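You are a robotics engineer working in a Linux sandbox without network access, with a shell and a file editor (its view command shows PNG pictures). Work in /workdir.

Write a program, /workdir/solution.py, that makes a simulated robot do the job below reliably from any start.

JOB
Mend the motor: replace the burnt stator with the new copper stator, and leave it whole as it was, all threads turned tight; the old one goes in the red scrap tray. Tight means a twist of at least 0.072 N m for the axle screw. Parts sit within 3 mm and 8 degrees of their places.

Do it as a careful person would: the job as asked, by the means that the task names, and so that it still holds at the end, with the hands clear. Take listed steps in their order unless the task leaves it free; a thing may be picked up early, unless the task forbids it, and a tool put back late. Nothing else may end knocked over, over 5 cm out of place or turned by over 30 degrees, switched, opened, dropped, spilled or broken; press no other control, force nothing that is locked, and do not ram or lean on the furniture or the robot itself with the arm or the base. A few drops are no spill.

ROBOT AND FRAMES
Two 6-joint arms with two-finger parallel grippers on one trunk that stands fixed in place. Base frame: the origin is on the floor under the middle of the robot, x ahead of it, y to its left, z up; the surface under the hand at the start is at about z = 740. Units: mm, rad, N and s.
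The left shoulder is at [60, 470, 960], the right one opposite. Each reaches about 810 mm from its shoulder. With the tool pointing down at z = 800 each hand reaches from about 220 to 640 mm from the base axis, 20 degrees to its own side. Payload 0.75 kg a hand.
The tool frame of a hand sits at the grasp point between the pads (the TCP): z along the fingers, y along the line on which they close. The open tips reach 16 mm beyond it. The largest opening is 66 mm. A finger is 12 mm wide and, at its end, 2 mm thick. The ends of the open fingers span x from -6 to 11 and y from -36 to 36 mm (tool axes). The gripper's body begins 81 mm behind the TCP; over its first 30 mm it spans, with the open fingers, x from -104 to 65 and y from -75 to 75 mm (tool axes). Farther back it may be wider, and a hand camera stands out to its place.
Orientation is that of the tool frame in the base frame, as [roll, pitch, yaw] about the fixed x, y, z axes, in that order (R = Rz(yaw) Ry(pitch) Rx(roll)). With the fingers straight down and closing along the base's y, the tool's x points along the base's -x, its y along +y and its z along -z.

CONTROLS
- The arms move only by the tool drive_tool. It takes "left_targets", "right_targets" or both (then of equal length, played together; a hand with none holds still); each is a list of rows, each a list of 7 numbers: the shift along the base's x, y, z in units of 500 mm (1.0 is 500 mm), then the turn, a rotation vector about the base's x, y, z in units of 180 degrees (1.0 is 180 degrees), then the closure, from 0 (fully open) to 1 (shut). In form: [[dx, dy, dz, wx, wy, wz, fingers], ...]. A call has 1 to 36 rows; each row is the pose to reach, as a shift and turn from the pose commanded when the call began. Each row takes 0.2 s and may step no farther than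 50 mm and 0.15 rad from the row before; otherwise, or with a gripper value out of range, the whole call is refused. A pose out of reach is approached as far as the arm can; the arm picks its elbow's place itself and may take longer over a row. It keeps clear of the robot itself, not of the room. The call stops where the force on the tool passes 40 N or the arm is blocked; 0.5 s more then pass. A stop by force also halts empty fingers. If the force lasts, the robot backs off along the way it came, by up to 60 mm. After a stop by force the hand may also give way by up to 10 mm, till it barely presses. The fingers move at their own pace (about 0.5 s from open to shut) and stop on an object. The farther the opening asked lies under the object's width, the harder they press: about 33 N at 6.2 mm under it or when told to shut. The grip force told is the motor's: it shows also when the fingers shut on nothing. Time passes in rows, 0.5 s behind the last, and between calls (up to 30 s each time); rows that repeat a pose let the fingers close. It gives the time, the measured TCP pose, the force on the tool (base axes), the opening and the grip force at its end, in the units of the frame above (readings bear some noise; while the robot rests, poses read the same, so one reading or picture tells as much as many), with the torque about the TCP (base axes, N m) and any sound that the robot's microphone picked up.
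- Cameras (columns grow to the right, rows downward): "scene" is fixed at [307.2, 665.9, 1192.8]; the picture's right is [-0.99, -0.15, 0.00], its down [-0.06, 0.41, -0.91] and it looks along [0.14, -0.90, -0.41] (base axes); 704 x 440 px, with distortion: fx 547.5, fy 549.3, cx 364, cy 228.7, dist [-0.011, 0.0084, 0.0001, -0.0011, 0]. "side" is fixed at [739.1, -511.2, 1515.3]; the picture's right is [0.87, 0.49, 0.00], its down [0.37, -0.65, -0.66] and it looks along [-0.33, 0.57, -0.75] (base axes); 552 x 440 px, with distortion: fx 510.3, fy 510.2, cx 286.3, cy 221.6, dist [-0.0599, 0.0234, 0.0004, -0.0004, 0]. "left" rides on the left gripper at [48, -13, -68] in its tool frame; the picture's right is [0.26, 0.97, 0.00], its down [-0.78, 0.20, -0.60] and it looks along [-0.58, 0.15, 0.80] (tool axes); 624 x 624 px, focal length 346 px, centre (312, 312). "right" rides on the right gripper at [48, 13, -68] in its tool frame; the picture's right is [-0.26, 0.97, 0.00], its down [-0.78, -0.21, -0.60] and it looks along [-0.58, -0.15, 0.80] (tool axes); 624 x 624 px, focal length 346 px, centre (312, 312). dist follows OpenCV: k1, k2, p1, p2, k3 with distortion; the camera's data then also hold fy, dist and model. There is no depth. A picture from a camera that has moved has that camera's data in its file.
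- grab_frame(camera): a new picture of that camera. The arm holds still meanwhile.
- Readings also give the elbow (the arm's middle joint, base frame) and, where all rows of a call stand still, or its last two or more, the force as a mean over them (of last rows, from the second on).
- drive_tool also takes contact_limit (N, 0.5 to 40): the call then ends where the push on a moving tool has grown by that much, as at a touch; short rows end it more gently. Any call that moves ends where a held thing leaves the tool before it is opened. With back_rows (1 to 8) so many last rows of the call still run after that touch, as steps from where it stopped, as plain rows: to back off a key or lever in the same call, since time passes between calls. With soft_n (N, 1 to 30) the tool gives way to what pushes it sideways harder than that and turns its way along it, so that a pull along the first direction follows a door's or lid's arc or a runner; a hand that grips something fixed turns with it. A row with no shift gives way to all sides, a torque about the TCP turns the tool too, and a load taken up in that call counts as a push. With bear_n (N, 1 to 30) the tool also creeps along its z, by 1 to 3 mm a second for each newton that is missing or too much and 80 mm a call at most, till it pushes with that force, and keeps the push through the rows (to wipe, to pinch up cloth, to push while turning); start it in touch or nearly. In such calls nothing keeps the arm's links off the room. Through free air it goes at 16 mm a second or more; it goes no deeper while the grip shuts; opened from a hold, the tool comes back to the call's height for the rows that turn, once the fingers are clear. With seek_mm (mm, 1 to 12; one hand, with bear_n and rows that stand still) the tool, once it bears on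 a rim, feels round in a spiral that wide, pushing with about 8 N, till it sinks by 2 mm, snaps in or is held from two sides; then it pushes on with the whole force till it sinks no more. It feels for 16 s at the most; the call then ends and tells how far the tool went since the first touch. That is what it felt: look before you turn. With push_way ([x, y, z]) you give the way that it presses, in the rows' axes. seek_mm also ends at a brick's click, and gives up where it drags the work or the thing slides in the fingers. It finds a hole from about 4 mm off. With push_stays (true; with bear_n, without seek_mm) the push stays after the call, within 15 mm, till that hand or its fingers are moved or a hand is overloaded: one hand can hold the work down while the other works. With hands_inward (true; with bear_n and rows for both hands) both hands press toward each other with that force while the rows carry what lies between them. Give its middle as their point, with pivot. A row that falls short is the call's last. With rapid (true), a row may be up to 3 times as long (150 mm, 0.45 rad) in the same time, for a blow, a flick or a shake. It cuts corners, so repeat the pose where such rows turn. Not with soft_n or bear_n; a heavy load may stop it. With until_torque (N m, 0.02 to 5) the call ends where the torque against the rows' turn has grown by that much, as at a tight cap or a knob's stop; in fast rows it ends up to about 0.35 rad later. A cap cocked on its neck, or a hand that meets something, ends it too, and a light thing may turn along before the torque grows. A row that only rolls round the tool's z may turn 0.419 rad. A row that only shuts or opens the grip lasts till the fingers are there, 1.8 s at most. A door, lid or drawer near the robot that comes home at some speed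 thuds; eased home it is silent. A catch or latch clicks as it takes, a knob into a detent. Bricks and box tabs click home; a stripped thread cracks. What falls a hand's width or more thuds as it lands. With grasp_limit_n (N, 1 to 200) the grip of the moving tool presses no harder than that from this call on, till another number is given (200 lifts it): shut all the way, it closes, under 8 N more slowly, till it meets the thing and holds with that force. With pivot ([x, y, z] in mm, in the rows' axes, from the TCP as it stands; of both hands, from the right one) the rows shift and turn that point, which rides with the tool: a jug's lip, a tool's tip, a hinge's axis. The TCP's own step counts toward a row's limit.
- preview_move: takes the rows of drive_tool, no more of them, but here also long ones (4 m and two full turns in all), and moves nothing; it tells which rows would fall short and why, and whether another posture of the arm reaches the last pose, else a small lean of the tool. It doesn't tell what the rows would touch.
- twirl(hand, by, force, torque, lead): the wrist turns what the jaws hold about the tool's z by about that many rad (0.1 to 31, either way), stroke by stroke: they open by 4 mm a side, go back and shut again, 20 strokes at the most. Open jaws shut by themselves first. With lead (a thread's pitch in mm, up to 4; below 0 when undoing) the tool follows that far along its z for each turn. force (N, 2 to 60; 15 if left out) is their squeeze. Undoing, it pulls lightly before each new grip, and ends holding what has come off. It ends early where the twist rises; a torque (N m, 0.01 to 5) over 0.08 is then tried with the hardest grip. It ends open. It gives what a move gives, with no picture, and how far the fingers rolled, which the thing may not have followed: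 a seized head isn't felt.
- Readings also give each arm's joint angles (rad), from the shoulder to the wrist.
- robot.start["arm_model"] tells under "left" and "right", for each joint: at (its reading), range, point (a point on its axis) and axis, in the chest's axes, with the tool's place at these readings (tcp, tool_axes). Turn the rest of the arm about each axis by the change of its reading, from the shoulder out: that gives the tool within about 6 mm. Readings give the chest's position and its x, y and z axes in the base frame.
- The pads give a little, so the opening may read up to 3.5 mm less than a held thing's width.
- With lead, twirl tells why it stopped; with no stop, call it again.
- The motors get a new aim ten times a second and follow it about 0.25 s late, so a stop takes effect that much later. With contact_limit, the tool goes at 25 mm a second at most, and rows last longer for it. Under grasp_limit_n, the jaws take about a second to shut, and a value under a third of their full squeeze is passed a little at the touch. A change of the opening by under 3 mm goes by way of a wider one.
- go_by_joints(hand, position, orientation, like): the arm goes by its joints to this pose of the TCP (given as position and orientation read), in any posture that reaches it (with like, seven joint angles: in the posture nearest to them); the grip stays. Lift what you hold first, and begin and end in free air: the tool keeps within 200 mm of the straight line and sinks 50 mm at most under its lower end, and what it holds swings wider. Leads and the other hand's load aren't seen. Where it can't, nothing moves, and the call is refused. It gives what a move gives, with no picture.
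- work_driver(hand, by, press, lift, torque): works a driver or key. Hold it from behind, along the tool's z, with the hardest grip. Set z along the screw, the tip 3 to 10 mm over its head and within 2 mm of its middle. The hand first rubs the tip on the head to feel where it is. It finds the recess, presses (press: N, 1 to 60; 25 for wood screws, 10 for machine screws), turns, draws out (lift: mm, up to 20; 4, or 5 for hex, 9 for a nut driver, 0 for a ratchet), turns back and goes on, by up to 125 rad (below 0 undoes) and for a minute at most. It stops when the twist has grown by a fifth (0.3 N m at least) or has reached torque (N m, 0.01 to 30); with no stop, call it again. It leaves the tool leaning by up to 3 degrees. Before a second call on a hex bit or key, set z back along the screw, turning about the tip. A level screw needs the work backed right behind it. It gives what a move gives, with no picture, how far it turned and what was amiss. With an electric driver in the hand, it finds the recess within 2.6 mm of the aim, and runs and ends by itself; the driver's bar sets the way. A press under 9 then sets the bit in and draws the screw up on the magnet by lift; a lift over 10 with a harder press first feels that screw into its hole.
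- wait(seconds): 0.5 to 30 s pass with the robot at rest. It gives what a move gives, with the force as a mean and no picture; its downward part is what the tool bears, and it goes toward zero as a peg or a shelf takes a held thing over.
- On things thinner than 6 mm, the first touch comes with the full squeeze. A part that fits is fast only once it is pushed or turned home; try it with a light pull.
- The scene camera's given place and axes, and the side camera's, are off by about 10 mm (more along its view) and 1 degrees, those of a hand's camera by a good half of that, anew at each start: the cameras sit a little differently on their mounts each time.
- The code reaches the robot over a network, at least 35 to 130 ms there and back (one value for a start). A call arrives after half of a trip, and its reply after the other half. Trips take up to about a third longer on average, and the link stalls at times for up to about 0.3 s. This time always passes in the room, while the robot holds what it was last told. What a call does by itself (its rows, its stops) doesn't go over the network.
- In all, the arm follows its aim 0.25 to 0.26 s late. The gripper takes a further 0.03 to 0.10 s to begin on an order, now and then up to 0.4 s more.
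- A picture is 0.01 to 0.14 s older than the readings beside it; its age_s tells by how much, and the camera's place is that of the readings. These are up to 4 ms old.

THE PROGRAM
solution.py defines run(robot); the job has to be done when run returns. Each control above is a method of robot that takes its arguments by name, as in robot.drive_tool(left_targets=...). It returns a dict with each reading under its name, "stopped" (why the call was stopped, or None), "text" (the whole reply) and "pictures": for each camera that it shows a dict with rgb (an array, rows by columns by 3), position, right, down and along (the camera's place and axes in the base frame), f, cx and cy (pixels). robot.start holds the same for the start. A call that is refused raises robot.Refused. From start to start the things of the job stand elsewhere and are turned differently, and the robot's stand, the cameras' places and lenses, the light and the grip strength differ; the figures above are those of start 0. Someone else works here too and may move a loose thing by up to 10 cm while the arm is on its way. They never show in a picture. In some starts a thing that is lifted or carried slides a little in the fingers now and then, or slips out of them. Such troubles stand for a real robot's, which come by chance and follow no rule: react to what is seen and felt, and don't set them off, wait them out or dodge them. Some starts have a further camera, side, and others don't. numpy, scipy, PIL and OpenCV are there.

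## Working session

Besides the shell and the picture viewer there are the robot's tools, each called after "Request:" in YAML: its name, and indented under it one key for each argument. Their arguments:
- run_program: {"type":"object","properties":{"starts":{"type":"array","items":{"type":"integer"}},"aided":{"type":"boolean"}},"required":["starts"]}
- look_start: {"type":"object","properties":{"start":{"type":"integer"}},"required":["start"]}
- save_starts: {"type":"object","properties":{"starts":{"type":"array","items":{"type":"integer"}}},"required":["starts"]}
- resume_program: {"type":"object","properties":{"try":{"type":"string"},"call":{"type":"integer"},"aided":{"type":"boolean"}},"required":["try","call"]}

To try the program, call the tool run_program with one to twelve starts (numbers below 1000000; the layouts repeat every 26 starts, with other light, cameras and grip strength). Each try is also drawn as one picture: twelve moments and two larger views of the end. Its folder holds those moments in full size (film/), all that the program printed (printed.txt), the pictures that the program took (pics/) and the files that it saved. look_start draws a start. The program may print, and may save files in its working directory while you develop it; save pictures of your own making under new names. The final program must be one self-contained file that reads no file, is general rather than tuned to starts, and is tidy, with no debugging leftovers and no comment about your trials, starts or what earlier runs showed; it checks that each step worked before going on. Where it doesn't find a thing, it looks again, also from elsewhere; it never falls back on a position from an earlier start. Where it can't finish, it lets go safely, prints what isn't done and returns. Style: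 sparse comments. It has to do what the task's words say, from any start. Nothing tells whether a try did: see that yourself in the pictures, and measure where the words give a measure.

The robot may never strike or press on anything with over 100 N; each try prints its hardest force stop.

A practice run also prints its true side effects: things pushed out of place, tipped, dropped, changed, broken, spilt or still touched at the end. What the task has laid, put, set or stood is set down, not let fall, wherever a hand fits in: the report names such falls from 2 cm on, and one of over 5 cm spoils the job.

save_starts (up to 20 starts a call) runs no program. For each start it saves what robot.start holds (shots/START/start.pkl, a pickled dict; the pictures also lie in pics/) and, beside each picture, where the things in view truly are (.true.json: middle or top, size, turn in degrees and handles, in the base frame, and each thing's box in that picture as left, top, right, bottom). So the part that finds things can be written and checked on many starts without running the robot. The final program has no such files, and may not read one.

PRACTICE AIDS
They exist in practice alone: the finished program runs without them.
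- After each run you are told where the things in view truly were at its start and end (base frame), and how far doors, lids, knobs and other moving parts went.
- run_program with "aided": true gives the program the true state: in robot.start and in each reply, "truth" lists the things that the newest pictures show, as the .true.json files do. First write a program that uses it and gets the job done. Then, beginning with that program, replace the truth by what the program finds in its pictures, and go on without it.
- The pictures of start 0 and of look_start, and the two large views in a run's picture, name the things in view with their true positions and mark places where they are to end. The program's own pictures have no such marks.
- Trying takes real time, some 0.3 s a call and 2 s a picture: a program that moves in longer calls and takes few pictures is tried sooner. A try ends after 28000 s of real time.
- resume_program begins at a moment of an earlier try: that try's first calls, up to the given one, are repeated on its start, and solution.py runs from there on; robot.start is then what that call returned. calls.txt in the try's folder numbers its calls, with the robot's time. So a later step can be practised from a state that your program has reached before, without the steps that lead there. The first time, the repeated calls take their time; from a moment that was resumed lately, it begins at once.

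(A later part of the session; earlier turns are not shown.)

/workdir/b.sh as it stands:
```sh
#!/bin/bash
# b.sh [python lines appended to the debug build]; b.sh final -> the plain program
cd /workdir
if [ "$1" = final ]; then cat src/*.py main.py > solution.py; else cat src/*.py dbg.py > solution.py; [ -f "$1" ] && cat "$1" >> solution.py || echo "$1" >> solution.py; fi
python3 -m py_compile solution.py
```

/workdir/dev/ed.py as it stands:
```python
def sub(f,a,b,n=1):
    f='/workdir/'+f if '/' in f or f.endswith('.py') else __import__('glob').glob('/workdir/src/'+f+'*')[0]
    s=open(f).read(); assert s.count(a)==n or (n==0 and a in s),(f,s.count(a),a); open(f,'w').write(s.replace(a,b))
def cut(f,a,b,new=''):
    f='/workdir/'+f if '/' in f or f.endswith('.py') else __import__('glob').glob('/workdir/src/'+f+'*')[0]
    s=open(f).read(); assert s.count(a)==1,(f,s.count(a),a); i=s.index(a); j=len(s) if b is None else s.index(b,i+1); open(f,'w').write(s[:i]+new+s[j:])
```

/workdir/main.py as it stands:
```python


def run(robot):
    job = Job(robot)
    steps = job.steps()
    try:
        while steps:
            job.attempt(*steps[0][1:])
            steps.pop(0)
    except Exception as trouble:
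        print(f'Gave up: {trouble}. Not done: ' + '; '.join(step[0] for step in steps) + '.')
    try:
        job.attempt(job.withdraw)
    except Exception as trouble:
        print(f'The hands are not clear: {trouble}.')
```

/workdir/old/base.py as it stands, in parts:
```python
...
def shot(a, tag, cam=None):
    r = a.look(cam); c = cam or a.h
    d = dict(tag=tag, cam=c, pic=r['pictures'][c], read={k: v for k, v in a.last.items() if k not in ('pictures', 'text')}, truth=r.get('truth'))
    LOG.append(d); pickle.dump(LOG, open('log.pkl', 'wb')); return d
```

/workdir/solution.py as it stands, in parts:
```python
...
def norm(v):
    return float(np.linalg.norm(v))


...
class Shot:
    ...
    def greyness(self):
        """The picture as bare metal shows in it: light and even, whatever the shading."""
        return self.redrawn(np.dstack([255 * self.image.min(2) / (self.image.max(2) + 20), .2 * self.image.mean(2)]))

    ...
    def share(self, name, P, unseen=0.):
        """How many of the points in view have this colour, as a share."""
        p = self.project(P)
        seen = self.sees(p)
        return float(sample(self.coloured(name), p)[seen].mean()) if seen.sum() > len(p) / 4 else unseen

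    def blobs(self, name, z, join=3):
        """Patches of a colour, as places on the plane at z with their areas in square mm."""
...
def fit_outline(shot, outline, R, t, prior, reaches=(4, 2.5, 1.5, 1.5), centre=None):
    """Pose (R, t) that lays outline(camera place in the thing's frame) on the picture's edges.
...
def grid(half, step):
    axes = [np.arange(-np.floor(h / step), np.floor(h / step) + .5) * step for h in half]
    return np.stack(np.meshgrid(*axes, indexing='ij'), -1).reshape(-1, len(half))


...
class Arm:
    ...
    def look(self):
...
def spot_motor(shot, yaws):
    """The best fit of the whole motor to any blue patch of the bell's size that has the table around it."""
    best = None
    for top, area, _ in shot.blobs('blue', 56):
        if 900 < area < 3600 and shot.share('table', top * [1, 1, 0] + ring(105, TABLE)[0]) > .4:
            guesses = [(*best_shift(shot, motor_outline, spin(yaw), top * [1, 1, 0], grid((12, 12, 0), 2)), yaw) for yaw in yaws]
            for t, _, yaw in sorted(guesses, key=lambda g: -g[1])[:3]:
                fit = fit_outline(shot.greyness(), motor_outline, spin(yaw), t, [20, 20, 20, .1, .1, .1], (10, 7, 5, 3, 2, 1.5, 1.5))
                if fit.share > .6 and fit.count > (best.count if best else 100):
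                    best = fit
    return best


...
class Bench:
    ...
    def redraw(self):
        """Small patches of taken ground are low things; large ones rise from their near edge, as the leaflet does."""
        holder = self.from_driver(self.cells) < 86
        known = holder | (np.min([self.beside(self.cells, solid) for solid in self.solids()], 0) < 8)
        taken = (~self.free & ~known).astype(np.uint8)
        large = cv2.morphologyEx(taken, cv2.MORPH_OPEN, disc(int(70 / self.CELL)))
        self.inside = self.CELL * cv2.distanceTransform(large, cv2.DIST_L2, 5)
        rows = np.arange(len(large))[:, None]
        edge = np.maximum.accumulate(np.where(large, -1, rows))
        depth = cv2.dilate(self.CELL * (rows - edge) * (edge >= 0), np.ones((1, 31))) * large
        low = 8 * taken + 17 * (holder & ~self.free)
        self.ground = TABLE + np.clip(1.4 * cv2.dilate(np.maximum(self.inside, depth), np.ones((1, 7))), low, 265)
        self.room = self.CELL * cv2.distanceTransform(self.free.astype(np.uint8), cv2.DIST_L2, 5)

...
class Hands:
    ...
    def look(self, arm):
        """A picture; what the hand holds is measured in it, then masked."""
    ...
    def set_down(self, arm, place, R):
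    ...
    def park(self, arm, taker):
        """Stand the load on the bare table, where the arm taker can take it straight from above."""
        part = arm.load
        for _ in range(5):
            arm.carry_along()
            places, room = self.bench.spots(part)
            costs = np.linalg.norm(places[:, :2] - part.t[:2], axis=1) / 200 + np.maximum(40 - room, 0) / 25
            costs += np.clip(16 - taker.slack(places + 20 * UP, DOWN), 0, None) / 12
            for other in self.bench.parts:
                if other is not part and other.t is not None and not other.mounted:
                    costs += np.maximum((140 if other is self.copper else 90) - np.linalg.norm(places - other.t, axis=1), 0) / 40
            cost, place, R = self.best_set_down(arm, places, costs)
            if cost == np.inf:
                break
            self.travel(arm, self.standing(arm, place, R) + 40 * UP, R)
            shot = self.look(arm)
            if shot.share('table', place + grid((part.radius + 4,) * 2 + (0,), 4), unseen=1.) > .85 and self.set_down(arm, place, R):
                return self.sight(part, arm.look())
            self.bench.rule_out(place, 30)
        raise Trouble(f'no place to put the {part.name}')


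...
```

```bash
cd /workdir && sed -n '/STEP 7/,/STEP 9/p' runs/061_start162/out.txt | cut -c1-170 | grep -v "grasp\|spot" | head -190
```

```text
STEP 7 put on the bearing: call 213, 332 s, real 574 s
    #216 travel right 2 [-101.   81.   53.] yaw 30 lean 5 miss [-0. -1. -0.]
      #217 fit bearing m0.97 s0.96 n121 [-103.17   79.39    0.08] d [-0.36 -0.08 -0.84] [0.2 0.3] y-0.2 TRUE [-102.   80.   -5.] y-106 t0 (0)
      land True 1 at [-101.33   80.44   31.3 ] miss [ 0.54  0.07 -0.64] [-0.1  0.2  0.2] sag [  1. -25.  -3.  -1.  -2.   4.]
      #219 fit bearing m0.99 s0.93 n117 [-102.85   79.4     0.67] d [0.32 0.   0.59] [0.1 0.2] y-0.2 TRUE [-102.   80.   -5.] y-106 t0 (0)
      land True 2 at [-101.02   80.45    7.89] miss [0.83 0.23 1.09] [ 0.3 -0.   0.3] sag [  1. -25.   1.  -2.  -5.   5.]
      #222 fit bearing m0.99 s0.80 n101 [-102.83   79.61    1.21] d [0.02 0.21 0.54] [-0.  0.] y-0.2 TRUE [-102.   80.   -5.] y-106 t0 (0)
    #223 gripped [-99.69  80.66   8.96] w 20.4
    lifted [-99.76  80.27  27.42] w 20.4 held [3.96 0.   7.42]
      #225 fit bearing m0.95 s0.81 n84 [-102.58   78.6    19.48] d [ 0.01 -0.05 -0.19] [ 0.1 -0.7] y-0.1 TRUE [-102.   79.   14.] y-107 t0 (0)
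      #225 fit bearing m0.95 s0.78 n82 [-102.57   78.6    19.52] d [ 0.01 -0.01  0.05] [-0.  -0.3] y-0.1 TRUE [-102.   79.   14.] y-107 t0 (0)
      held [ 3.99 -0.06  7.55] [0.2 5.2] w 20.4
    #227 travel right 2 [ 3.  2. 98.] yaw 30 lean 5 miss [ 0. -4.  1.]
      #228 fit bearing m0.95 s0.85 n89 [ 0.21 -3.75 91.36] d [-0.07  0.   -0.01] [ 0.3 -0.1] y-0.2 TRUE [ 1. -3. 86.] y-107 t0 (0)
      #228 fit bearing m0.95 s0.85 n89 [ 0.22 -3.74 91.39] d [0.   0.01 0.03] [0.2 0.1] y-0.2 TRUE [ 1. -3. 86.] y-107 t0 (0)
      held [ 4.04 -0.01  7.53] [0.1 5.1] w 20.4
      shift [-0.23 -0.11 -0.  ]
      land True 6 at [ 2.91  1.66 83.86] miss [ 0.42 -0.11 -1.01] [-0.2 -0.  -0.1] sag [  1. -22. -10.  -1.   2.   3.]
      #235 fit bearing m0.92 s0.87 n91 [ 0.39 -0.14 75.04] d [-0.03 -0.    0.04] [-0.6 -0. ] y-0.1 TRUE [ 1.  0. 69.] y-107 t0 (0)
      #235 fit bearing m0.92 s0.87 n91 [ 0.39 -0.15 75.02] d [ 0.   -0.   -0.02] [-0.3 -0.1] y-0.1 TRUE [ 1.  0. 69.] y-107 t0 (0)
      held [4.07 0.   7.51] [0.3 5.2] w 20.4
    lower False 2 [ 0.41  0.57 17.92] F [-5.8, -5.2, 12.1]
      land True 2 at [ 2.94  1.65 83.85] miss [-0.11 -0.1  -1.17] [0.  0.1 0.1] sag [  1. -22. -10.  -1.   2.   3.]
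      #241 fit bearing m0.94 s0.84 n87 [-0.11 -0.06 75.13] d [0.01 0.04 0.29] [-1.3  2. ] y0.0 TRUE [ 0.  0. 69.] y-106 t2 (0)
      #241 fit bearing m0.94 s0.72 n76 [-0.21 -0.11 74.96] d [-0.1  -0.05 -0.17] [-0.1  0.3] y0.0 TRUE [ 0.  0. 69.] y-106 t2 (0)
      held [4.14 0.03 7.38] [0.3 5.4] w 20.4
    lower False 2 [ 0.62  0.66 17.94] F [-5.5, -3.9, 13.5]
      land True 2 at [ 3.01  1.65 83.74] miss [ 0.43  0.07 -0.4 ] [-0.1 -0.2 -0. ] sag [  1. -24.  -7.  -1.  -0.   2.]
      #247 fit bearing m0.96 s0.84 n87 [ 0.74  0.22 75.8 ] d [0.29 0.16 0.2 ] [-1.3  1.7] y-0.1 TRUE [ 1.  0. 70.] y-106 t2 (0)
      #247 fit bearing m0.96 s0.79 n81 [ 0.63  0.19 75.66] d [-0.11 -0.04 -0.14] [-0.3 -0. ] y-0.0 TRUE [ 1.  0. 70.] y-106 t2 (0)
      held [3.91 0.05 7.34] [0.3 5.6] w 20.4
      shift [ 0.11  0.02 -0.  ]
    lower False 2 [ 1.83  2.35 18.75] F [2.9, 3.8, 14.1]
      land True 1 at [ 3.4   1.5  83.69] miss [ 0.22 -0.08  1.37] [ 0.1  0.1 -0.1] sag [  1. -24.  -7.  -1.  -1.   2.]
      #252 fit bearing m0.93 s0.86 n89 [ 1.02  0.04 77.41] d [0.22 0.11 0.04] [-0.8  1.6] y-0.1 TRUE [ 1.  0. 71.] y-105 t2 (0)
      #252 fit bearing m0.93 s0.81 n84 [ 0.96 -0.02 77.4 ] d [-0.07 -0.07 -0.01] [-0.1  0.5] y-0.1 TRUE [ 1.  0. 71.] y-105 t2 (0)
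      held [3.76 0.01 7.32] [0.3 6. ] w 20.4
      shift [-0.1   0.42 -0.  ]
    lower False 2 [ 3.02  1.68 18.94] F [3.1, 2.2, 12.7]
      land True 6 at [ 2.6   2.04 83.68] miss [ 1.04  0.42 -0.46] [ 0.2 -0.  -0.1] sag [  1. -23.  -8.   0.   1.   1.]
      #262 fit bearing m0.90 s0.83 n85 [ 1.14  1.15 76.02] d [0.1  0.1  0.48] [-1.8  3.2] y-0.2 TRUE [ 1.  1. 70.] y-105 t3 (0)
      held [3.57 0.05 6.86] [0.4 9.9] w 20.4
      shift [ 0.26 -0.17 -0.  ]
      land True 5 at [ 2.08  1.69 83.37] miss [ 0.13 -0.15 -0.81] [ 0.1 -0.1  0.1] sag [  2. -23.  -6.  -1.  -1.   3.]
      #268 fit bearing m0.92 s0.83 n86 [ 0.16  0.45 75.19] d [ 0.01 -0.02  0.01] [ 0.1 -0.2] y0.1 TRUE [ 1.  1. 69.] y-105 t1 (0)
      #268 fit bearing m0.92 s0.84 n87 [ 0.16  0.44 75.2 ] d [-0.   -0.    0.01] [ 0.1 -0.2] y0.1 TRUE [ 1.  1. 69.] y-105 t1 (0)
      held [3.57 0.02 6.84] [0.4 9.9] w 20.4
      shift [ 0.04 -0.23 -0.  ]
    lower False 3 [ 1.95  1.   15.59] F [-9.1, -8.0, 11.6]
      land True 1 at [ 1.47  1.1  83.35] miss [0.48 0.08 0.03] [-0.   0.1 -0.1] sag [  2. -24.  -5.  -1.  -2.   3.]
      #274 fit bearing m0.66 s0.81 n83 [-0.09  0.07 78.34] d [ 0.04 -0.01  2.31] [-8.5 15. ] y-1.1 TRUE [ 0.  0. 72.] y-103 t17 (0)
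      held [3.15 0.01 4.57] [ 0.3 27. ] w 20.4
      shift [-0.18 -0.25 -0.  ]
the bearing doesn't lie true in the fingers; trying again
      #276 fit bearing m0.79 s0.78 n80 [  0.47  -0.99 119.41] d [ 0.32  0.2  -0.59] [-8.4 13.9] y-1.0 TRUE [  0.  -2. 114.] y-103 t17 (0)
      #276 fit bearing m0.79 s0.80 n82 [  0.39  -1.08 119.69] d [-0.08 -0.09  0.29] [-9. 15.] y-1.1 TRUE [  0.  -2. 114.] y-103 t17 (0)
      held [ 2.94 -0.01  4.91] [ 0.3 26.9] w 20.4
    #277 travel right 1 [-104.   80.   47.] yaw 30 lean 27 miss [-2.  1.  0.]
      #278 fit bearing m0.88 s0.80 n82 [-105.66   81.26   40.84] d [ 0.2   0.19 -0.34] [ 0.5 -1. ] y-0.2 TRUE [-105.   81.   35.] y-105 t0 (0)
      #278 fit bearing m0.89 s0.85 n87 [-105.82   81.18   41.02] d [-0.16 -0.09  0.18] [ 0.  -0.1] y-0.2 TRUE [-105.   81.   35.] y-105 t0 (0)
      held [2.94 0.05 5.09] [ 0.3 26.6] w 20.4
      land True 1 at [-103.71   80.07   16.92] miss [ 1.59 -0.85  0.61] [-0.1 -0.  -0.5] sag [  1. -22.  -5.   2.  -2.  -5.]
    #280 release at [-102.09   83.54    3.79] F [-6.0, -9.0, 12.8]
      #284 fit bearing m0.97 s0.89 n112 [-101.49   84.29    1.48] d [0.52 0.54 0.48] [-0.1  0. ] y0.5 TRUE [-101.   84.   -5.] y-104 t0 (0)
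    #286 travel right 1 [-100.   85.   54.] yaw 30 lean 5 miss [-1. -1. -0.]
      #287 fit bearing m0.97 s0.95 n120 [-101.58   84.81    0.77] d [-0.09  0.52 -0.71] [-0.1  0.1] y0.5 TRUE [-101.   84.   -5.] y-104 t0 (0)
      land True 1 at [-99.76  85.88  31.99] miss [-0.01  0.56  0.95] [ 0.2 -0.1  0.3] sag [  1. -21.  -6.   2.  -1.  -2.]
      #289 fit bearing m0.99 s0.92 n116 [-101.77   84.37    0.88] d [-0.19 -0.45  0.11] [-0.   0.1] y0.5 TRUE [-101.   84.   -5.] y-104 t0 (0)
      land True 1 at [-99.95  85.44   8.1 ] miss [-0.94  0.29 -0.3 ] [-0.2  0.1  0.2] sag [  1. -22.  -5.   2.  -3.  -2.]
      #291 fit bearing m0.97 s0.83 n104 [-101.74   84.36    1.12] d [ 0.03 -0.    0.24] [0.1 0.1] y0.5 TRUE [-101.   84.   -5.] y-104 t0 (0)
    #292 gripped [-99.07  86.12   7.78] w 20.2
    lifted [-99.16  84.44  24.36] w 20.2 held [3.78 0.   6.34]
      #294 fit bearing m0.94 s0.76 n77 [-100.79   83.45   18.16] d [1.12 0.69 0.44] [-0.4 -0.4] y0.6 TRUE [-100.   83.   13.] y-105 t1 (0)
      #294 fit bearing m0.94 s0.76 n76 [-100.83   83.45   18.2 ] d [-0.04 -0.    0.05] [-0.3  0. ] y0.6 TRUE [-100.   83.   13.] y-105 t1 (0)
      held [2.46 0.04 5.97] [-0.1  5. ] w 20.2
    #296 travel right 2 [ 2.  1. 96.] yaw 30 lean 5 miss [ 0. -1. -0.]
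      #297 fit bearing m0.96 s0.74 n75 [ 0.55 -1.32 89.74] d [ 0.09 -0.03 -0.24] [-0.4 -0.4] y-0.0 TRUE [ 1. -1. 84.] y-105 t1 (0)
      #297 fit bearing m0.96 s0.73 n74 [ 0.58 -1.32 89.74] d [ 0.03  0.   -0.  ] [-0.3 -0. ] y-0.1 TRUE [ 1. -1. 84.] y-105 t1 (0)
      held [ 2.39 -0.05  6.22] [0. 5.] w 20.2
      shift [-0.    0.04 -0.  ]
      land True 1 at [ 1.57  0.97 82.4 ] miss [ 0.42 -0.25 -0.23] [ 0.2  0.  -0.1] sag [  1. -21.  -9.  -2.   3.   1.]
      #299 fit bearing m0.95 s0.82 n83 [ 0.39 -0.2  75.81] d [-0.03  0.03  0.04] [-0.1 -0.2] y-0.1 TRUE [ 1. -1. 70.] y-105 t0 (0)
      #299 fit bearing m0.95 s0.77 n78 [ 0.4  -0.21 75.79] d [ 0.02 -0.   -0.02] [ 0.1 -0.1] y-0.1 TRUE [ 1. -1. 70.] y-105 t0 (0)
      held [ 2.39 -0.02  6.2 ] [0.2 4.9] w 20.2
      shift [-0.24  0.42 -0.  ]
      land True 1 at [ 1.59  0.94 82.38] miss [ 0.04 -0.52 -0.49] [-0.   0.2 -0.1] sag [  2. -22.  -8.  -2.   3.   1.]
      #301 fit bearing m0.96 s0.84 n85 [-0.05 -0.53 75.63] d [-0.07 -0.01  0.11] [-0.5  0. ] y-0.1 TRUE [ 0.  0. 70.] y-105 t0 (0)
      #301 fit bearing m0.96 s0.84 n85 [-0.03 -0.54 75.6 ] d [ 0.02 -0.01 -0.03] [-0.1  0.1] y-0.1 TRUE [ 0.  0. 70.] y-105 t0 (0)
      held [ 2.43 -0.02  6.11] [0.3 5. ] w 20.2
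      shift [ 0.34 -0.12 -0.  ]
    lower True 3 [-0.59 -0.28  0.42] F [-6.9, -4.5, 7.4]
      #305 fit bearing m0.71 s0.67 n68 [-0.49 -0.3  53.21] d [ 0.11 -0.01 -0.21] [ 0.1 -0.5] y-0.0 TRUE [ 0.  0. 48.] y-105 t0 (0)
      #305 fit bearing m0.70 s0.65 n66 [-0.5  -0.28 53.27] d [-0.01  0.02  0.06] [-0.2 -0.1] y-0.1 TRUE [ 0.  0. 48.] y-105 t0 (0)
      held [ 2.35 -0.06  6.27] [0.4 4.9] w 20.2
      shift [ 0.1   0.03 -0.  ]
    #305 release at [-0.6  -0.31 53.27] F [-6.9, -4.5, 7.4]
      shift [-0.06  0.13 -0.  ]
      #309 fit bearing m0.79 s0.90 n113 [-0.42 -0.15 53.64] d [-0.42 -0.15  0.64] [ 0.4 -0.1] y0.1 TRUE [ 0.  0. 48.] y-105 t0 (0)
STEP 8 put on the rotor bell: call 309, 452 s, real 763 s
    #311 travel right 1 [-114.   -3.   64.] yaw 30 lean 5 miss [0. 0. 1.]
      #312 fit rotor bell m0.96 s0.96 n98 [-115.66   -4.85   21.36] d [-0.23 -0.45  0.15] [ 0.2 -0.5] y-0.2 TRUE [-115.   -4.    6.] y-90 t0 (0)
      land True 1 at [-113.82   -3.8    43.59] miss [ 0.42 -0.22  1.28] [ 0.3 -0.2  0. ] sag [  1. -19. -10.  -1.   4.   2.]
      #314 fit rotor bell m0.91 s0.84 n88 [-115.4    -4.76   21.33] d [ 0.26  0.09 -0.04] [-0.1 -0.3] y-0.3 TRUE [-115.   -4.    6.] y-90 t0 (0)
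      land True 1 at [-113.56   -3.71   19.55] miss [ 0.1  -0.08  0.9 ] [ 0.3 -0.2  0.1] sag [  1. -17. -12.  -1.   7.   3.]
      #316 fit rotor bell m0.83 s0.75 n72 [-115.53   -4.54   21.5 ] d [-0.13  0.22  0.18] [-0.2 -0.4] y-0.2 TRUE [-115.   -4.    6.] y-90 t0 (0)
    #317 gripped [-113.67   -4.49   20.16] w 48.4
    lifted [-114.01   -6.43   37.01] w 48.4 held [ 1.52  0.   -1.49]
      #319 fit rotor bell m0.82 s0.84 n61 [-115.75   -7.38   38.25] d [-0.31 -0.16 -0.12] [-0.5 -0.7] y0.0 TRUE [-115.   -7.   23.] y-90 t1 (0)
      #319 fit rotor bell m0.80 s0.75 n56 [-115.75   -7.38   38.41] d [-0.   -0.    0.16] [-0.8 -0.1] y-0.2 TRUE [-115.   -7.   23.] y-90 t1 (0)
      held [ 1.86  0.02 -1.55] [0.1 4.7] w 48.4
    #321 travel right 2 [  2.   1. 110.] yaw 30 lean 5 miss [-0. -3. -1.]
      #322 fit rotor bell m0.81 s0.87 n65 [ -0.14  -2.7  110.28] d [-0.01 -0.01 -0.  ] [-0.3  0.4] y-0.8 TRUE [ 0. -2. 95.] y-91 t1 (0)
      #322 fit rotor bell m0.81 s0.88 n66 [ -0.15  -2.71 110.29] d [-0.   -0.    0.01] [-0.3  0.4] y-0.8 TRUE [ 0. -2. 95.] y-91 t1 (0)
      held [ 1.88  0.01 -1.56] [0.1 4.7] w 48.4
      land True 6 at [ 1.74  0.99 76.6 ] miss [ 0.12 -0.64  2.28] [ 0.5 -0.2 -0.3] sag [  3. -26.  -8.  -0.   0.   3.]
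      #329 fit rotor bell m0.80 s0.83 n62 [ 0.13 -0.6  80.21] d [ 0.02  0.04 -0.06] [ 0.5 -0.4] y-0.5 TRUE [ 1.  0. 64.] y-90 t0 (0)
      #329 fit rotor bell m0.80 s0.81 n61 [ 0.12 -0.61 80.23] d [-0.01 -0.01  0.02] [ 0.5 -0.3] y-0.5 TRUE [ 1.  0. 64.] y-90 t0 (0)
      held [ 1.86  0.03 -1.52] [0.2 4.6] w 48.4
      shift [-0.24 -0.3  -0.  ]
    lower False 4 [0.61 0.95 6.14] F [3.1, 2.3, 13.0]
      land True 1 at [ 1.73  0.96 76.64] miss [-0.03 -0.09  0.46] [ 0.  -0.   0.1] sag [  3. -26.  -9.  -0.   0.   3.]
      #336 fit rotor bell m0.76 s0.83 n63 [ 0.38  0.05 79.2 ] d [0.41 0.15 0.73] [-1.6  3.2] y-0.4 TRUE [ 0. -1. 63.] y-90 t4 (0)
      held [ 1.38 -0.04 -2.21] [-0.   8.2] w 48.4
      shift [ 0.09  0.37 -0.  ]
      land True 5 at [ 1.44  0.87 76.01] miss [-0.19 -0.16  0.34] [ 0.2 -0.2 -0.1] sag [  2. -24.  -9.  -0.  -0.   2.]
      #342 fit rotor bell m0.77 s0.82 n61 [-0.64 -0.35 78.59] d [-0.44 -0.19  0.26] [ 0.3 -0.8] y-0.1 TRUE [ 0.  0. 62.] y-90 t1 (0)
      #342 fit rotor bell m0.77 s0.74 n55 [-0.66 -0.45 78.74] d [-0.02 -0.1   0.15] [ 0.3 -0.3] y-0.3 TRUE [ 0.  0. 62.] y-90 t1 (0)
      held [ 1.86 -0.06 -2.69] [-0.1  8. ] w 48.4
      shift [-0.11 -0.45 -0.  ]
    lower False 2 [ 4.02  1.88 14.43] F [5.3, 5.1, 7.6]
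      land True 1 at [ 1.89  1.15 75.59] miss [ 0.56 -0.15  0.67] [-0.1 -0.1  0.1] sag [  2. -24.  -8.   0.  -1.   3.]
      #347 fit rotor bell m0.65 s0.74 n55 [ 2.22  0.81 78.69] d [1.66 0.96 0.02] [-3.1  5.1] y-0.4 TRUE [ 1.  0. 63.] y-90 t6 (0)
      held [-0.05 -0.06 -2.45] [-0.1 14. ] w 48.4
      shift [ 0.09  0.13 -0.  ]
the rotor bell doesn't lie true in the fingers; trying again
      #349 fit rotor bell m0.86 s0.81 n60 [  1.25  -1.85 120.5 ] d [-0.16 -0.09  0.14] [-3.6  5.7] y-0.7 TRUE [  0.  -3. 104.] y-90 t7 (0)
      #349 fit rotor bell m0.86 s0.81 n60 [  1.25  -1.85 120.49] d [ 0.    0.   -0.01] [-3.6  5.6] y-0.7 TRUE [  0.  -3. 104.] y-90 t7 (0)
      held [ 0.12 -0.06 -2.6 ] [-0.2 14.1] w 48.4
    #351 travel right 2 [-115.   -4.   60.] yaw 30 lean 14 miss [ 0. -2.  1.]
      #352 fit rotor bell m0.90 s0.74 n55 [-115.76   -5.61   63.5 ] d [-0.05 -0.02  0.08] [-0.3 -0.2] y-0.5 TRUE [-115.   -5.   47.] y-90 t0 (0)
      #352 fit rotor bell m0.90 s0.77 n57 [-115.76   -5.61   63.5 ] d [ 0.01  0.   -0.01] [-0.3 -0.2] y-0.5 TRUE [-115.   -5.   47.] y-90 t0 (0)
      held [ 0.14 -0.05 -2.69] [ 0.1 14.1] w 48.4
      land True 1 at [-115.37   -3.51   29.53] miss [ 0.23 -0.94 -0.47] [ 0.  -0.  -0.2] sag [  1. -22.  -9.   1.   2.  -2.]
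    #354 release at [-114.73   -4.64   21.76] F [-7.7, -8.9, 9.8]
      #358 fit rotor bell m0.91 s0.84 n88 [-114.78   -4.67   21.31] d [-0.04  0.06 -0.69] [-0.2 -0.2] y-0.9 TRUE [-114.   -4.    6.] y-91 t0 (0)
    #360 travel right 1 [-113.   -4.   65.] yaw 29 lean 5 miss [0. 0. 1.]
      #361 fit rotor bell m0.96 s0.97 n99 [-115.02   -4.42   21.38] d [-0.24  0.25  0.08] [ 0.2 -0.6] y-0.7 TRUE [-114.   -4.    6.] y-91 t0 (0)
      land True 1 at [-113.17   -3.38   43.61] miss [0.74 0.53 1.17] [ 0.2 -0.   0.3] sag [  1. -21.  -8.  -0.   2.   1.]
      #363 fit rotor bell m0.93 s0.89 n91 [-114.65   -4.66   21.1 ] d [ 0.37 -0.25 -0.29] [ 0.2 -0.5] y-1.0 TRUE [-114.   -4.    6.] y-91 t0 (0)
      land True 1 at [-112.8    -3.64   19.32] miss [-0.01 -0.08  1.15] [-0.   0.1  0.1] sag [  2. -21.  -7.  -1.   1.   2.]
      #365 fit rotor bell m0.83 s0.78 n74 [-114.9    -4.43   21.5 ] d [-0.25  0.23  0.4 ] [-0.2 -0.4] y-0.9 TRUE [-114.   -4.    6.] y-91 t0 (0)
    #366 gripped [-112.71   -3.93   20.26] w 48.3
    lifted [-112.73   -5.39   38.49] w 48.3 held [ 2.04  0.   -1.42]
      #368 fit rotor bell m0.82 s0.88 n64 [-114.52   -6.33   39.52] d [ 0.1   0.09 -0.21] [ 0.  -1.1] y-0.5 TRUE [-114.   -6.   24.] y-91 t0 (0)
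      #368 fit rotor bell m0.80 s0.75 n55 [-114.58   -6.34   39.79] d [-0.06 -0.01  0.27] [-0.4 -0.4] y-0.5 TRUE [-114.   -6.   24.] y-91 t0 (0)
      held [ 1.97  0.05 -1.47] [0.2 4.7] w 48.3
    #370 travel right 2 [  2.   1. 110.] yaw 29 lean 5 miss [-0. -2. -2.]
      #371 fit rotor bell m0.82 s0.88 n64 [ -0.06  -1.69 108.94] d [ 0.1  -0.03 -0.17] [ 0.1 -0. ] y-0.6 TRUE [ 0. -2. 93.] y-91 t1 (0)
      #371 fit rotor bell m0.82 s0.82 n60 [ -0.11  -1.7  109.04] d [-0.05 -0.01  0.1 ] [-0.1  0.2] y-0.6 TRUE [ 0. -2. 93.] y-91 t1 (0)
      held [ 1.94 -0.01 -1.4 ] [0.1 4.5] w 48.3
      shift [ 0.18  0.29 -0.  ]
      land True 6 at [ 1.77  1.02 76.76] miss [ 0.79  0.33 -2.54] [-0.2  0.   0. ] sag [  2. -25.  -9.  -1.   1.   4.]
      #378 fit rotor bell m0.80 s0.81 n61 [ 0.77  0.39 75.42] d [-0.02  0.06 -0.04] [-0.3 -0.1] y-0.2 TRUE [ 1.  1. 60.] y-90 t1 (0)
      #378 fit rotor bell m0.80 s0.82 n60 [ 0.77  0.37 75.43] d [-0.   -0.01  0.01] [-0.3 -0.1] y-0.3 TRUE [ 1.  1. 60.] y-90 t1 (0)
      held [ 1.94  0.04 -1.37] [0.2 4.4] w 48.3
      land True 3 at [ 1.8   0.98 76.79] miss [ 0.56 -0.02  1.34] [ 0.2 -0.  -0. ] sag [  3. -25.  -9.  -1.   0.   5.]
      #382 fit rotor bell m0.81 s0.85 n64 [ 0.56 -0.03 79.32] d [ 0.01 -0.   -0.02] [ 0.3 -0.1] y-0.3 TRUE [ 1.  0. 63.] y-90 t1 (0)
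      #382 fit rotor bell m0.81 s0.84 n61 [ 0.56 -0.04 79.33] d [-0.   -0.01  0.01] [ 0.2 -0.1] y-0.3 TRUE [ 1.  0. 63.] y-90 t1 (0)
      held [ 1.95  0.03 -1.36] [0.2 4.4] w 48.3
      shift [-0.19 -0.3  -0.  ]
      land True 1 at [ 1.79  0.99 76.79] miss [ 0.15 -0.44  0.83] [ 0.2 -0.1 -0.1] sag [  3. -24. -11.  -2.   1.   5.]
      #384 fit rotor bell m0.80 s0.81 n59 [ 0.17 -0.42 78.78] d [ 0.02  0.03 -0.05] [ 0.2 -0.2] y-0.3 TRUE [ 0.  0. 63.] y-90 t1 (0)
      #384 fit rotor bell m0.80 s0.81 n59 [ 0.16 -0.42 78.79] d [-0.    0.    0.01] [ 0.2 -0.2] y-0.3 TRUE [ 0.  0. 63.] y-90 t1 (0)
      held [ 1.92  0.04 -1.32] [0.2 4.3] w 48.3
      shift [ 0.05 -0.11 -0.  ]
    lower True 3 [ 0.38  0.65 -0.28] F [-5.7, -5.2, 8.9]
      #388 fit rotor bell m0.79 s0.87 n65 [ 0.16  0.47 58.24] d [-0.22 -0.18  0.52] [-0.3  1. ] y0.1 TRUE [ 1.  0. 42.] y-90 t0 (0)
      #388 fit rotor bell m0.82 s0.83 n62 [ 0.33  0.58 57.82] d [ 0.17  0.12 -0.41] [ 0.2 -0. ] y-0.2 TRUE [ 1.  0. 42.] y-90 t0 (0)
      held [ 1.98  0.01 -1.43] [0.1 4.4] w 48.3
      shift [ 0.56  0.31 -0.  ]
    #388 release at [-0.23  0.27 57.82] F [-5.7, -5.2, 8.9]
      shift [-0.83 -0.1  -0.  ]
      #392 fit rotor bell m0.97 s0.92 n97 [-0.06  0.1  58.57] d [-0.06  0.1   0.57] [-0.2  0.4] y0.1 TRUE [ 0.  0. 42.] y-90 t0 (0)
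STEP 9 turn the screw tight: call 392, 555 s, real 949 s
```

```bash
cd /workdir && awk 'length>128 {print FILENAME": "FNR": "$0}' src/*.py main.py; grep -n "#" src/*.py main.py | cut -c1-170
```

```text
src/a_geom.py: 120:         return np.where(z * elbow_r > r * elbow_z, self.upper - np.hypot(r, z), -np.hypot(r - elbow_r, z - elbow_z)) + self.forearm
src/d_things.py: 26:             guesses = [(*best_shift(shot, motor_outline, spin(yaw), top * [1, 1, 0], grid((12, 12, 0), 2)), yaw) for yaw in yaws]
src/d_things.py: 28:                 fit = fit_outline(shot.greyness(), motor_outline, spin(yaw), t, [20, 20, 20, .1, .1, .1], (10, 7, 5, 3, 2, 1.5, 1.5))
src/d_things.py: 177:         orange = cv2.GaussianBlur(np.minimum(shot.image[..., 0] - shot.image[..., 2], 2.5 * (shot.image[..., 1] - shot.image[..., 2])), (0, 0), 1)
src/f_hands.py: 98:         fit = fit_outline(shot.greyness(), base_outline, np.eye(3), np.zeros(3), [2, 2, .01, .002, .002, .01], (9, 6, 4, 2.5, 1.5, 1.5))
src/f_hands.py: 273:                     costs += np.maximum((140 if other is self.copper else 90) - np.linalg.norm(places - other.t, axis=1), 0) / 40
src/f_hands.py: 279:             if shot.share('table', place + grid((part.radius + 4,) * 2 + (0,), 4), unseen=1.) > .85 and self.set_down(arm, place, R):
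src/b_edges.py:3:# Hue and its spread, then ranges of saturation and value, once the table's colour has been brought to TEAL.
src/b_edges.py:233:# The three straight edges of a fingertip, in tool axes from its pad's plane.
src/c_arm.py:3:# Per joint, rad: half the play that friction leaves about the command, and the sag under the arm's weight.
src/d_things.py:3:# Sizes of the motor, from the top of its plate.
src/f_hands.py:7:# Base x, y and yaw from which the right hand sees the table; the left hand's are their mirror images.
src/g_job.py:3:# The screw stands this far along the tool's x, so that its head lies well on the pads.
src/g_job.py:5:# A cross recess that follows a stroke of either angle looks least like itself.
src/g_job.py:99:        # It stands in the axle's hole or, failing that, on its rim.
```

```bash
cd /workdir && cp -r src dev/src_061 && python3 - <<'E'
exec(open('/workdir/dev/ed.py').read())
sub('a','''        return np.where(z * elbow_r > r * elbow_z, self.upper - np.hypot(r, z), -np.hypot(r - elbow_r, z - elbow_z)) + self.forearm
''','''        from_elbow = np.where(z * elbow_r > r * elbow_z, np.hypot(r, z) - self.upper, np.hypot(r - elbow_r, z - elbow_z))
        return self.forearm - from_elbow
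''')
sub('d','''    best = None
    for top, area, _ in shot.blobs('blue', 56):''','''    best, shifts, prior = None, grid((12, 12, 0), 2), [20] * 3 + [.1] * 3
    for top, area, _ in shot.blobs('blue', 56):''')
sub('d','top * [1, 1, 0], grid((12, 12, 0), 2)), yaw)','top * [1, 1, 0], shifts), yaw)')
sub('d','t, [20, 20, 20, .1, .1, .1], (10, 7','t, prior, (10, 7')
sub('d','''        orange = cv2.GaussianBlur(np.minimum(shot.image[..., 0] - shot.image[..., 2], 2.5 * (shot.image[..., 1] - shot.image[..., 2])), (0, 0), 1)
''','''        red, green, blue = cv2.split(shot.image)
        orange = cv2.GaussianBlur(np.minimum(red - blue, 2.5 * (green - blue)), (0, 0), 1)
''')
sub('f','''        fit = fit_outline(shot.greyness(), base_outline, np.eye(3), np.zeros(3), [2, 2, .01, .002, .002, .01], (9, 6, 4, 2.5, 1.5, 1.5))
''','''        prior = [2, 2, .01, .002, .002, .01]
        fit = fit_outline(shot.greyness(), base_outline, np.eye(3), np.zeros(3), prior, (9, 6, 4, 2.5, 1.5, 1.5))
''')
sub('f','''                    costs += np.maximum((140 if other is self.copper else 90) - np.linalg.norm(places - other.t, axis=1), 0) / 40
''','''                    apart = 140 if other is self.copper else 90
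                    costs += np.maximum(apart - np.linalg.norm(places - other.t, axis=1), 0) / 40
''')
sub('f','''            shot = self.look(arm)
            if shot.share('table', place + grid((part.radius + 4,) * 2 + (0,), 4), unseen=1.) > .85 and self.set_down(arm, place, R):
''','''            bare = self.look(arm).share('table', place + grid((part.radius + 4,) * 2 + (0,), 4), unseen=1.)
            if bare > .85 and self.set_down(arm, place, R):
''')
sub('e','''        """Small patches of taken ground are low things; large ones rise from their near edge, as the leaflet does."""''',
'''        """Small patches of taken ground are low things, like the driver's holder; large ones rise, like the leaflet."""''')
E
./b.sh final; python3 dev/lint.py | tail -1; grep -n "open(\|pickle\|truth\|import" solution.py; md5sum solution.py; cp solution.py dev/final_062.py
```

```text
1661 lines; longest 128 ; over 130: 0 ; over 120: 22
2:import copy
3:from functools import lru_cache
5:import cv2
6:import numpy as np
7:from scipy.ndimage import gaussian_filter1d
8:from scipy.spatial.transform import Rotation
6a33417c916008a323a556ffb5899ef2  solution.py
```

Request:
run_program:
  starts: [208,209,210,211,212,213,214,215]

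```text
start 208: the program ran to its end; ended at 453 s after 326 calls; force stops 0; side effects: none; picture: runs/062_start208/film.png
truly, at the start (base frame, mm): copper stator middle [549.0, -199.0, 759.0], turned 110.0 degrees; ball bearing middle [515.0, -150.0, 798.0], turned -90.0 degrees; rotor bell middle [515.0, -150.0, 792.0], turned -90.0 degrees; brass cup washer middle [515.0, -150.0, 812.0], turned -90.0 degrees; axle screw middle [515.0, -150.0, 811.0], turned -90.0 degrees; burnt stator middle [515.0, -150.0, 784.0], turned -90.0 degrees; scrap top [397.0, 100.0, 744.0], turned -106.0 degrees; yellow screwdriver middle [385.0, -422.0, 824.0], turned -129.0 degrees; red scrap tray middle [397.0, 100.0, 756.0], turned -106.0 degrees; screwdriver holder middle [397.0, -406.0, 768.0], turned -129.0 degrees; stator holder middle [530.0, 65.0, 749.0], turned -90.0 degrees
truly, at the end (base frame, mm): copper stator middle [515.0, -150.0, 784.0], turned -180.0 degrees; ball bearing middle [515.0, -150.0, 798.0], turned -90.0 degrees; rotor bell middle [515.0, -150.0, 792.0], turned -90.0 degrees; brass cup washer middle [515.0, -150.0, 812.0], turned -90.0 degrees; axle screw middle [515.0, -150.0, 811.0], turned 24.0 degrees; burnt stator middle [395.0, 83.0, 752.0], turned -59.0 degrees; scrap top [397.0, 100.0, 744.0], turned -106.0 degrees; yellow screwdriver middle [385.0, -422.0, 824.0], turned -129.0 degrees; screwdriver holder middle [397.0, -406.0, 768.0], turned -129.0 degrees; red scrap tray middle [397.0, 100.0, 756.0], turned -106.0 degrees

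start 209: the program ran to its end; ended at 420 s after 296 calls; force stops 0; side effects: none; picture: runs/062_start209/film.png
truly, at the start (base frame, mm): copper stator middle [356.0, -189.0, 749.0], turned 160.0 degrees; rotor bell middle [465.0, -150.0, 792.0], turned -90.0 degrees; brass cup washer middle [465.0, -150.0, 812.0], turned -90.0 degrees; scrap top [340.0, 75.0, 744.0], turned -105.0 degrees; red scrap tray middle [340.0, 75.0, 756.0], turned -105.0 degrees; yellow screwdriver middle [381.0, -322.0, 824.0], turned -113.0 degrees; stator holder middle [480.0, 65.0, 749.0], turned -90.0 degrees; screwdriver holder middle [389.0, -303.0, 768.0], turned -113.0 degrees
truly, at the end (base frame, mm): copper stator middle [464.0, -150.0, 784.0], turned 150.0 degrees; ball bearing middle [465.0, -150.0, 798.0], turned -91.0 degrees; rotor bell middle [465.0, -151.0, 792.0], turned -91.0 degrees; brass cup washer middle [465.0, -151.0, 812.0], turned -88.0 degrees; axle screw middle [465.0, -150.0, 811.0], turned 9.0 degrees; burnt stator middle [339.0, 62.0, 752.0], turned -89.0 degrees; scrap top [340.0, 75.0, 744.0], turned -105.0 degrees; yellow screwdriver middle [381.0, -322.0, 824.0], turned -113.0 degrees; screwdriver holder middle [389.0, -303.0, 768.0], turned -113.0 degrees; red scrap tray middle [340.0, 75.0, 756.0], turned -105.0 degrees

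start 210: the program ran to its end; ended at 523 s after 378 calls; force stops 0; side effects: none; picture: runs/062_start210/film.png
truly, at the start (base frame, mm): copper stator middle [527.0, -3.0, 754.0], turned 79.0 degrees; ball bearing middle [465.0, -50.0, 798.0], turned -90.0 degrees; rotor bell middle [465.0, -50.0, 792.0], turned -90.0 degrees; brass cup washer middle [465.0, -50.0, 812.0], turned -90.0 degrees; axle screw middle [465.0, -50.0, 811.0], turned -90.0 degrees; burnt stator middle [465.0, -50.0, 784.0], turned -90.0 degrees; scrap top [350.0, 138.0, 744.0], turned -114.0 degrees; yellow screwdriver middle [415.0, -273.0, 824.0], turned -61.0 degrees; red scrap tray middle [350.0, 138.0, 756.0], turned -114.0 degrees; stator holder middle [480.0, 165.0, 749.0], turned -90.0 degrees; screwdriver holder middle [405.0, -256.0, 768.0], turned -61.0 degrees
truly, at the end (base frame, mm): copper stator middle [465.0, -50.0, 784.0], turned 57.0 degrees; ball bearing middle [465.0, -50.0, 798.0], turned -92.0 degrees; rotor bell middle [466.0, -50.0, 792.0], turned -90.0 degrees; brass cup washer middle [460.0, -54.0, 814.0], turned -93.0 degrees; axle screw middle [458.0, -55.0, 818.0], turned 64.0 degrees; burnt stator middle [343.0, 116.0, 752.0], turned -91.0 degrees; scrap top [350.0, 138.0, 744.0], turned -114.0 degrees; yellow screwdriver middle [415.0, -273.0, 824.0], turned -61.0 degrees; screwdriver holder middle [405.0, -256.0, 768.0], turned -61.0 degrees; red scrap tray middle [350.0, 138.0, 756.0], turned -114.0 degrees; stator holder middle [480.0, 165.0, 749.0], turned -90.0 degrees
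the washer doesn't hold the screw over the axle; trying again
the right hand can't get at the washer; trying again
the right hand can't get at the washer; trying again
the right hand can't get at the washer; trying again
the right hand can't get at the washer; trying again
Gave up: the right hand can't get at the washer. Not done: turn the screw tight.

start 211: the program ran to its end; ended at 451 s after 312 calls; force stops 0; side effects: none; picture: runs/062_start211/film.png
truly, at the start (base frame, mm): copper stator middle [378.0, -125.0, 759.0], turned 11.0 degrees; ball bearing middle [415.0, -150.0, 798.0], turned -90.0 degrees; rotor bell middle [415.0, -150.0, 792.0], turned -90.0 degrees; brass cup washer middle [415.0, -150.0, 812.0], turned -90.0 degrees; axle screw middle [415.0, -150.0, 811.0], turned -90.0 degrees; burnt stator middle [415.0, -150.0, 784.0], turned -90.0 degrees; scrap top [321.0, -13.0, 744.0], turned -86.0 degrees; yellow screwdriver middle [366.0, -374.0, 824.0], turned -128.0 degrees; red scrap tray middle [321.0, -13.0, 756.0], turned -86.0 degrees; stator holder middle [430.0, 65.0, 749.0], turned -90.0 degrees; screwdriver holder middle [379.0, -358.0, 768.0], turned -128.0 degrees; motor leaflet middle [674.0, -211.0, 873.0], turned -97.0 degrees
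truly, at the end (base frame, mm): copper stator middle [415.0, -150.0, 784.0], turned 60.0 degrees; ball bearing middle [415.0, -150.0, 798.0], turned -91.0 degrees; rotor bell middle [415.0, -150.0, 792.0], turned -90.0 degrees; brass cup washer middle [416.0, -150.0, 812.0], turned -90.0 degrees; axle screw middle [415.0, -150.0, 811.0], turned 12.0 degrees; burnt stator middle [322.0, -11.0, 752.0], turned -90.0 degrees; scrap top [321.0, -13.0, 744.0], turned -86.0 degrees; yellow screwdriver middle [366.0, -374.0, 824.0], turned -128.0 degrees; screwdriver holder middle [379.0, -358.0, 768.0], turned -128.0 degrees

start 212: the program ran to its end; ended at 518 s after 369 calls; force stops 0; side effects: none; picture: runs/062_start212/film.png
truly, at the start (base frame, mm): copper stator middle [389.0, -235.0, 749.0], turned -105.0 degrees; ball bearing middle [515.0, -200.0, 798.0], turned -90.0 degrees; rotor bell middle [515.0, -200.0, 792.0], turned -90.0 degrees; brass cup washer middle [515.0, -200.0, 812.0], turned -90.0 degrees; axle screw middle [515.0, -200.0, 811.0], turned -90.0 degrees; burnt stator middle [515.0, -200.0, 784.0], turned -90.0 degrees; scrap top [396.0, 90.0, 744.0], turned -111.0 degrees; red scrap tray middle [396.0, 90.0, 756.0], turned -111.0 degrees; yellow screwdriver middle [495.0, -416.0, 824.0], turned -123.0 degrees; stator holder middle [530.0, 15.0, 749.0], turned -90.0 degrees; screwdriver holder middle [506.0, -399.0, 768.0], turned -123.0 degrees
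truly, at the end (base frame, mm): copper stator middle [515.0, -200.0, 784.0], turned -120.0 degrees; ball bearing middle [515.0, -200.0, 798.0], turned -105.0 degrees; rotor bell middle [515.0, -199.0, 792.0], turned -90.0 degrees; brass cup washer middle [515.0, -200.0, 812.0], turned -103.0 degrees; axle screw middle [515.0, -200.0, 811.0], turned 79.0 degrees; burnt stator middle [390.0, 74.0, 752.0], turned -89.0 degrees; scrap top [396.0, 90.0, 744.0], turned -111.0 degrees; yellow screwdriver middle [495.0, -416.0, 824.0], turned -123.0 degrees; screwdriver holder middle [506.0, -399.0, 768.0], turned -123.0 degrees; red scrap tray middle [396.0, 90.0, 756.0], turned -111.0 degrees

start 213: the program ran to its end; ended at 665 s after 470 calls; force stops 0; side effects: none; picture: runs/062_start213/film.png
truly, at the start (base frame, mm): copper stator middle [475.0, -102.0, 759.0], turned -109.0 degrees; ball bearing middle [515.0, -100.0, 798.0], turned -90.0 degrees; rotor bell middle [515.0, -100.0, 792.0], turned -90.0 degrees; brass cup washer middle [515.0, -100.0, 812.0], turned -90.0 degrees; axle screw middle [515.0, -100.0, 811.0], turned -90.0 degrees; burnt stator middle [515.0, -100.0, 784.0], turned -90.0 degrees; scrap top [381.0, 55.0, 744.0], turned -81.0 degrees; yellow screwdriver middle [440.0, -221.0, 824.0], turned -54.0 degrees; screwdriver holder middle [428.0, -205.0, 768.0], turned -54.0 degrees; red scrap tray middle [381.0, 55.0, 756.0], turned -81.0 degrees; stator holder middle [530.0, 115.0, 749.0], turned -90.0 degrees; motor leaflet middle [747.0, -31.0, 873.0], turned -108.0 degrees
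truly, at the end (base frame, mm): copper stator middle [515.0, -100.0, 784.0], turned -90.0 degrees; ball bearing middle [515.0, -100.0, 798.0], turned -91.0 degrees; rotor bell middle [515.0, -100.0, 792.0], turned -90.0 degrees; brass cup washer middle [514.0, -100.0, 812.0], turned -90.0 degrees; axle screw middle [515.0, -100.0, 811.0], turned 143.0 degrees; burnt stator middle [374.0, 42.0, 752.0], turned -90.0 degrees; scrap top [381.0, 55.0, 744.0], turned -81.0 degrees; yellow screwdriver middle [440.0, -221.0, 824.0], turned -54.0 degrees; screwdriver holder middle [428.0, -205.0, 768.0], turned -54.0 degrees; red scrap tray middle [381.0, 55.0, 756.0], turned -81.0 degrees

start 214: the program ran to its end; ended at 798 s after 585 calls; force stops 0; side effects: none; picture: runs/062_start214/film.png
truly, at the start (base frame, mm): copper stator middle [540.0, -235.0, 749.0], turned 57.0 degrees; rotor bell middle [515.0, -100.0, 792.0], turned -90.0 degrees; brass cup washer middle [515.0, -100.0, 812.0], turned -90.0 degrees; axle screw middle [515.0, -100.0, 811.0], turned -90.0 degrees; scrap top [412.0, 165.0, 744.0], turned -80.0 degrees; red scrap tray middle [412.0, 165.0, 756.0], turned -80.0 degrees; yellow screwdriver middle [605.0, -389.0, 824.0], turned -66.0 degrees; stator holder middle [530.0, 115.0, 749.0], turned -90.0 degrees; screwdriver holder middle [597.0, -371.0, 768.0], turned -66.0 degrees; motor leaflet middle [773.0, -152.0, 873.0], turned -89.0 degrees
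truly, at the end (base frame, mm): copper stator middle [515.0, -100.0, 784.0], turned 60.0 degrees; rotor bell middle [515.0, -100.0, 792.0], turned -90.0 degrees; brass cup washer middle [515.0, -100.0, 812.0], turned -80.0 degrees; axle screw middle [515.0, -100.0, 811.0], turned -171.0 degrees; burnt stator middle [417.0, 169.0, 752.0], turned -61.0 degrees; scrap top [412.0, 165.0, 744.0], turned -80.0 degrees; yellow screwdriver middle [605.0, -389.0, 824.0], turned -66.0 degrees; red scrap tray middle [412.0, 165.0, 756.0], turned -80.0 degrees; screwdriver holder middle [597.0, -371.0, 768.0], turned -66.0 degrees
the copper stator doesn't lie true in the fingers; trying again

start 215: the program ran to its end; ended at 552 s after 387 calls; force stops 0; side effects: none; picture: runs/062_start215/film.png
truly, at the start (base frame, mm): copper stator middle [399.0, -210.0, 749.0], turned 122.0 degrees; ball bearing middle [465.0, -150.0, 798.0], turned -90.0 degrees; rotor bell middle [465.0, -150.0, 792.0], turned -90.0 degrees; brass cup washer middle [465.0, -150.0, 812.0], turned -90.0 degrees; axle screw middle [465.0, -150.0, 811.0], turned -90.0 degrees; burnt stator middle [465.0, -150.0, 784.0], turned -90.0 degrees; scrap top [364.0, 79.0, 744.0], turned -71.0 degrees; yellow screwdriver middle [532.0, -371.0, 824.0], turned -72.0 degrees; screwdriver holder middle [526.0, -352.0, 768.0], turned -72.0 degrees; red scrap tray middle [364.0, 79.0, 756.0], turned -71.0 degrees; stator holder middle [480.0, 65.0, 749.0], turned -90.0 degrees; motor leaflet middle [724.0, -210.0, 873.0], turned -80.0 degrees
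truly, at the end (base frame, mm): copper stator middle [465.0, -150.0, 784.0], turned 120.0 degrees; ball bearing middle [465.0, -150.0, 798.0], turned -92.0 degrees; rotor bell middle [465.0, -150.0, 792.0], turned -90.0 degrees; brass cup washer middle [465.0, -150.0, 812.0], turned -90.0 degrees; axle screw middle [465.0, -150.0, 811.0], turned 10.0 degrees; burnt stator middle [360.0, 72.0, 752.0], turned -88.0 degrees; scrap top [364.0, 79.0, 744.0], turned -71.0 degrees; yellow screwdriver middle [532.0, -371.0, 824.0], turned -72.0 degrees; screwdriver holder middle [526.0, -352.0, 768.0], turned -72.0 degrees; red scrap tray middle [364.0, 79.0, 756.0], turned -71.0 degrees
```

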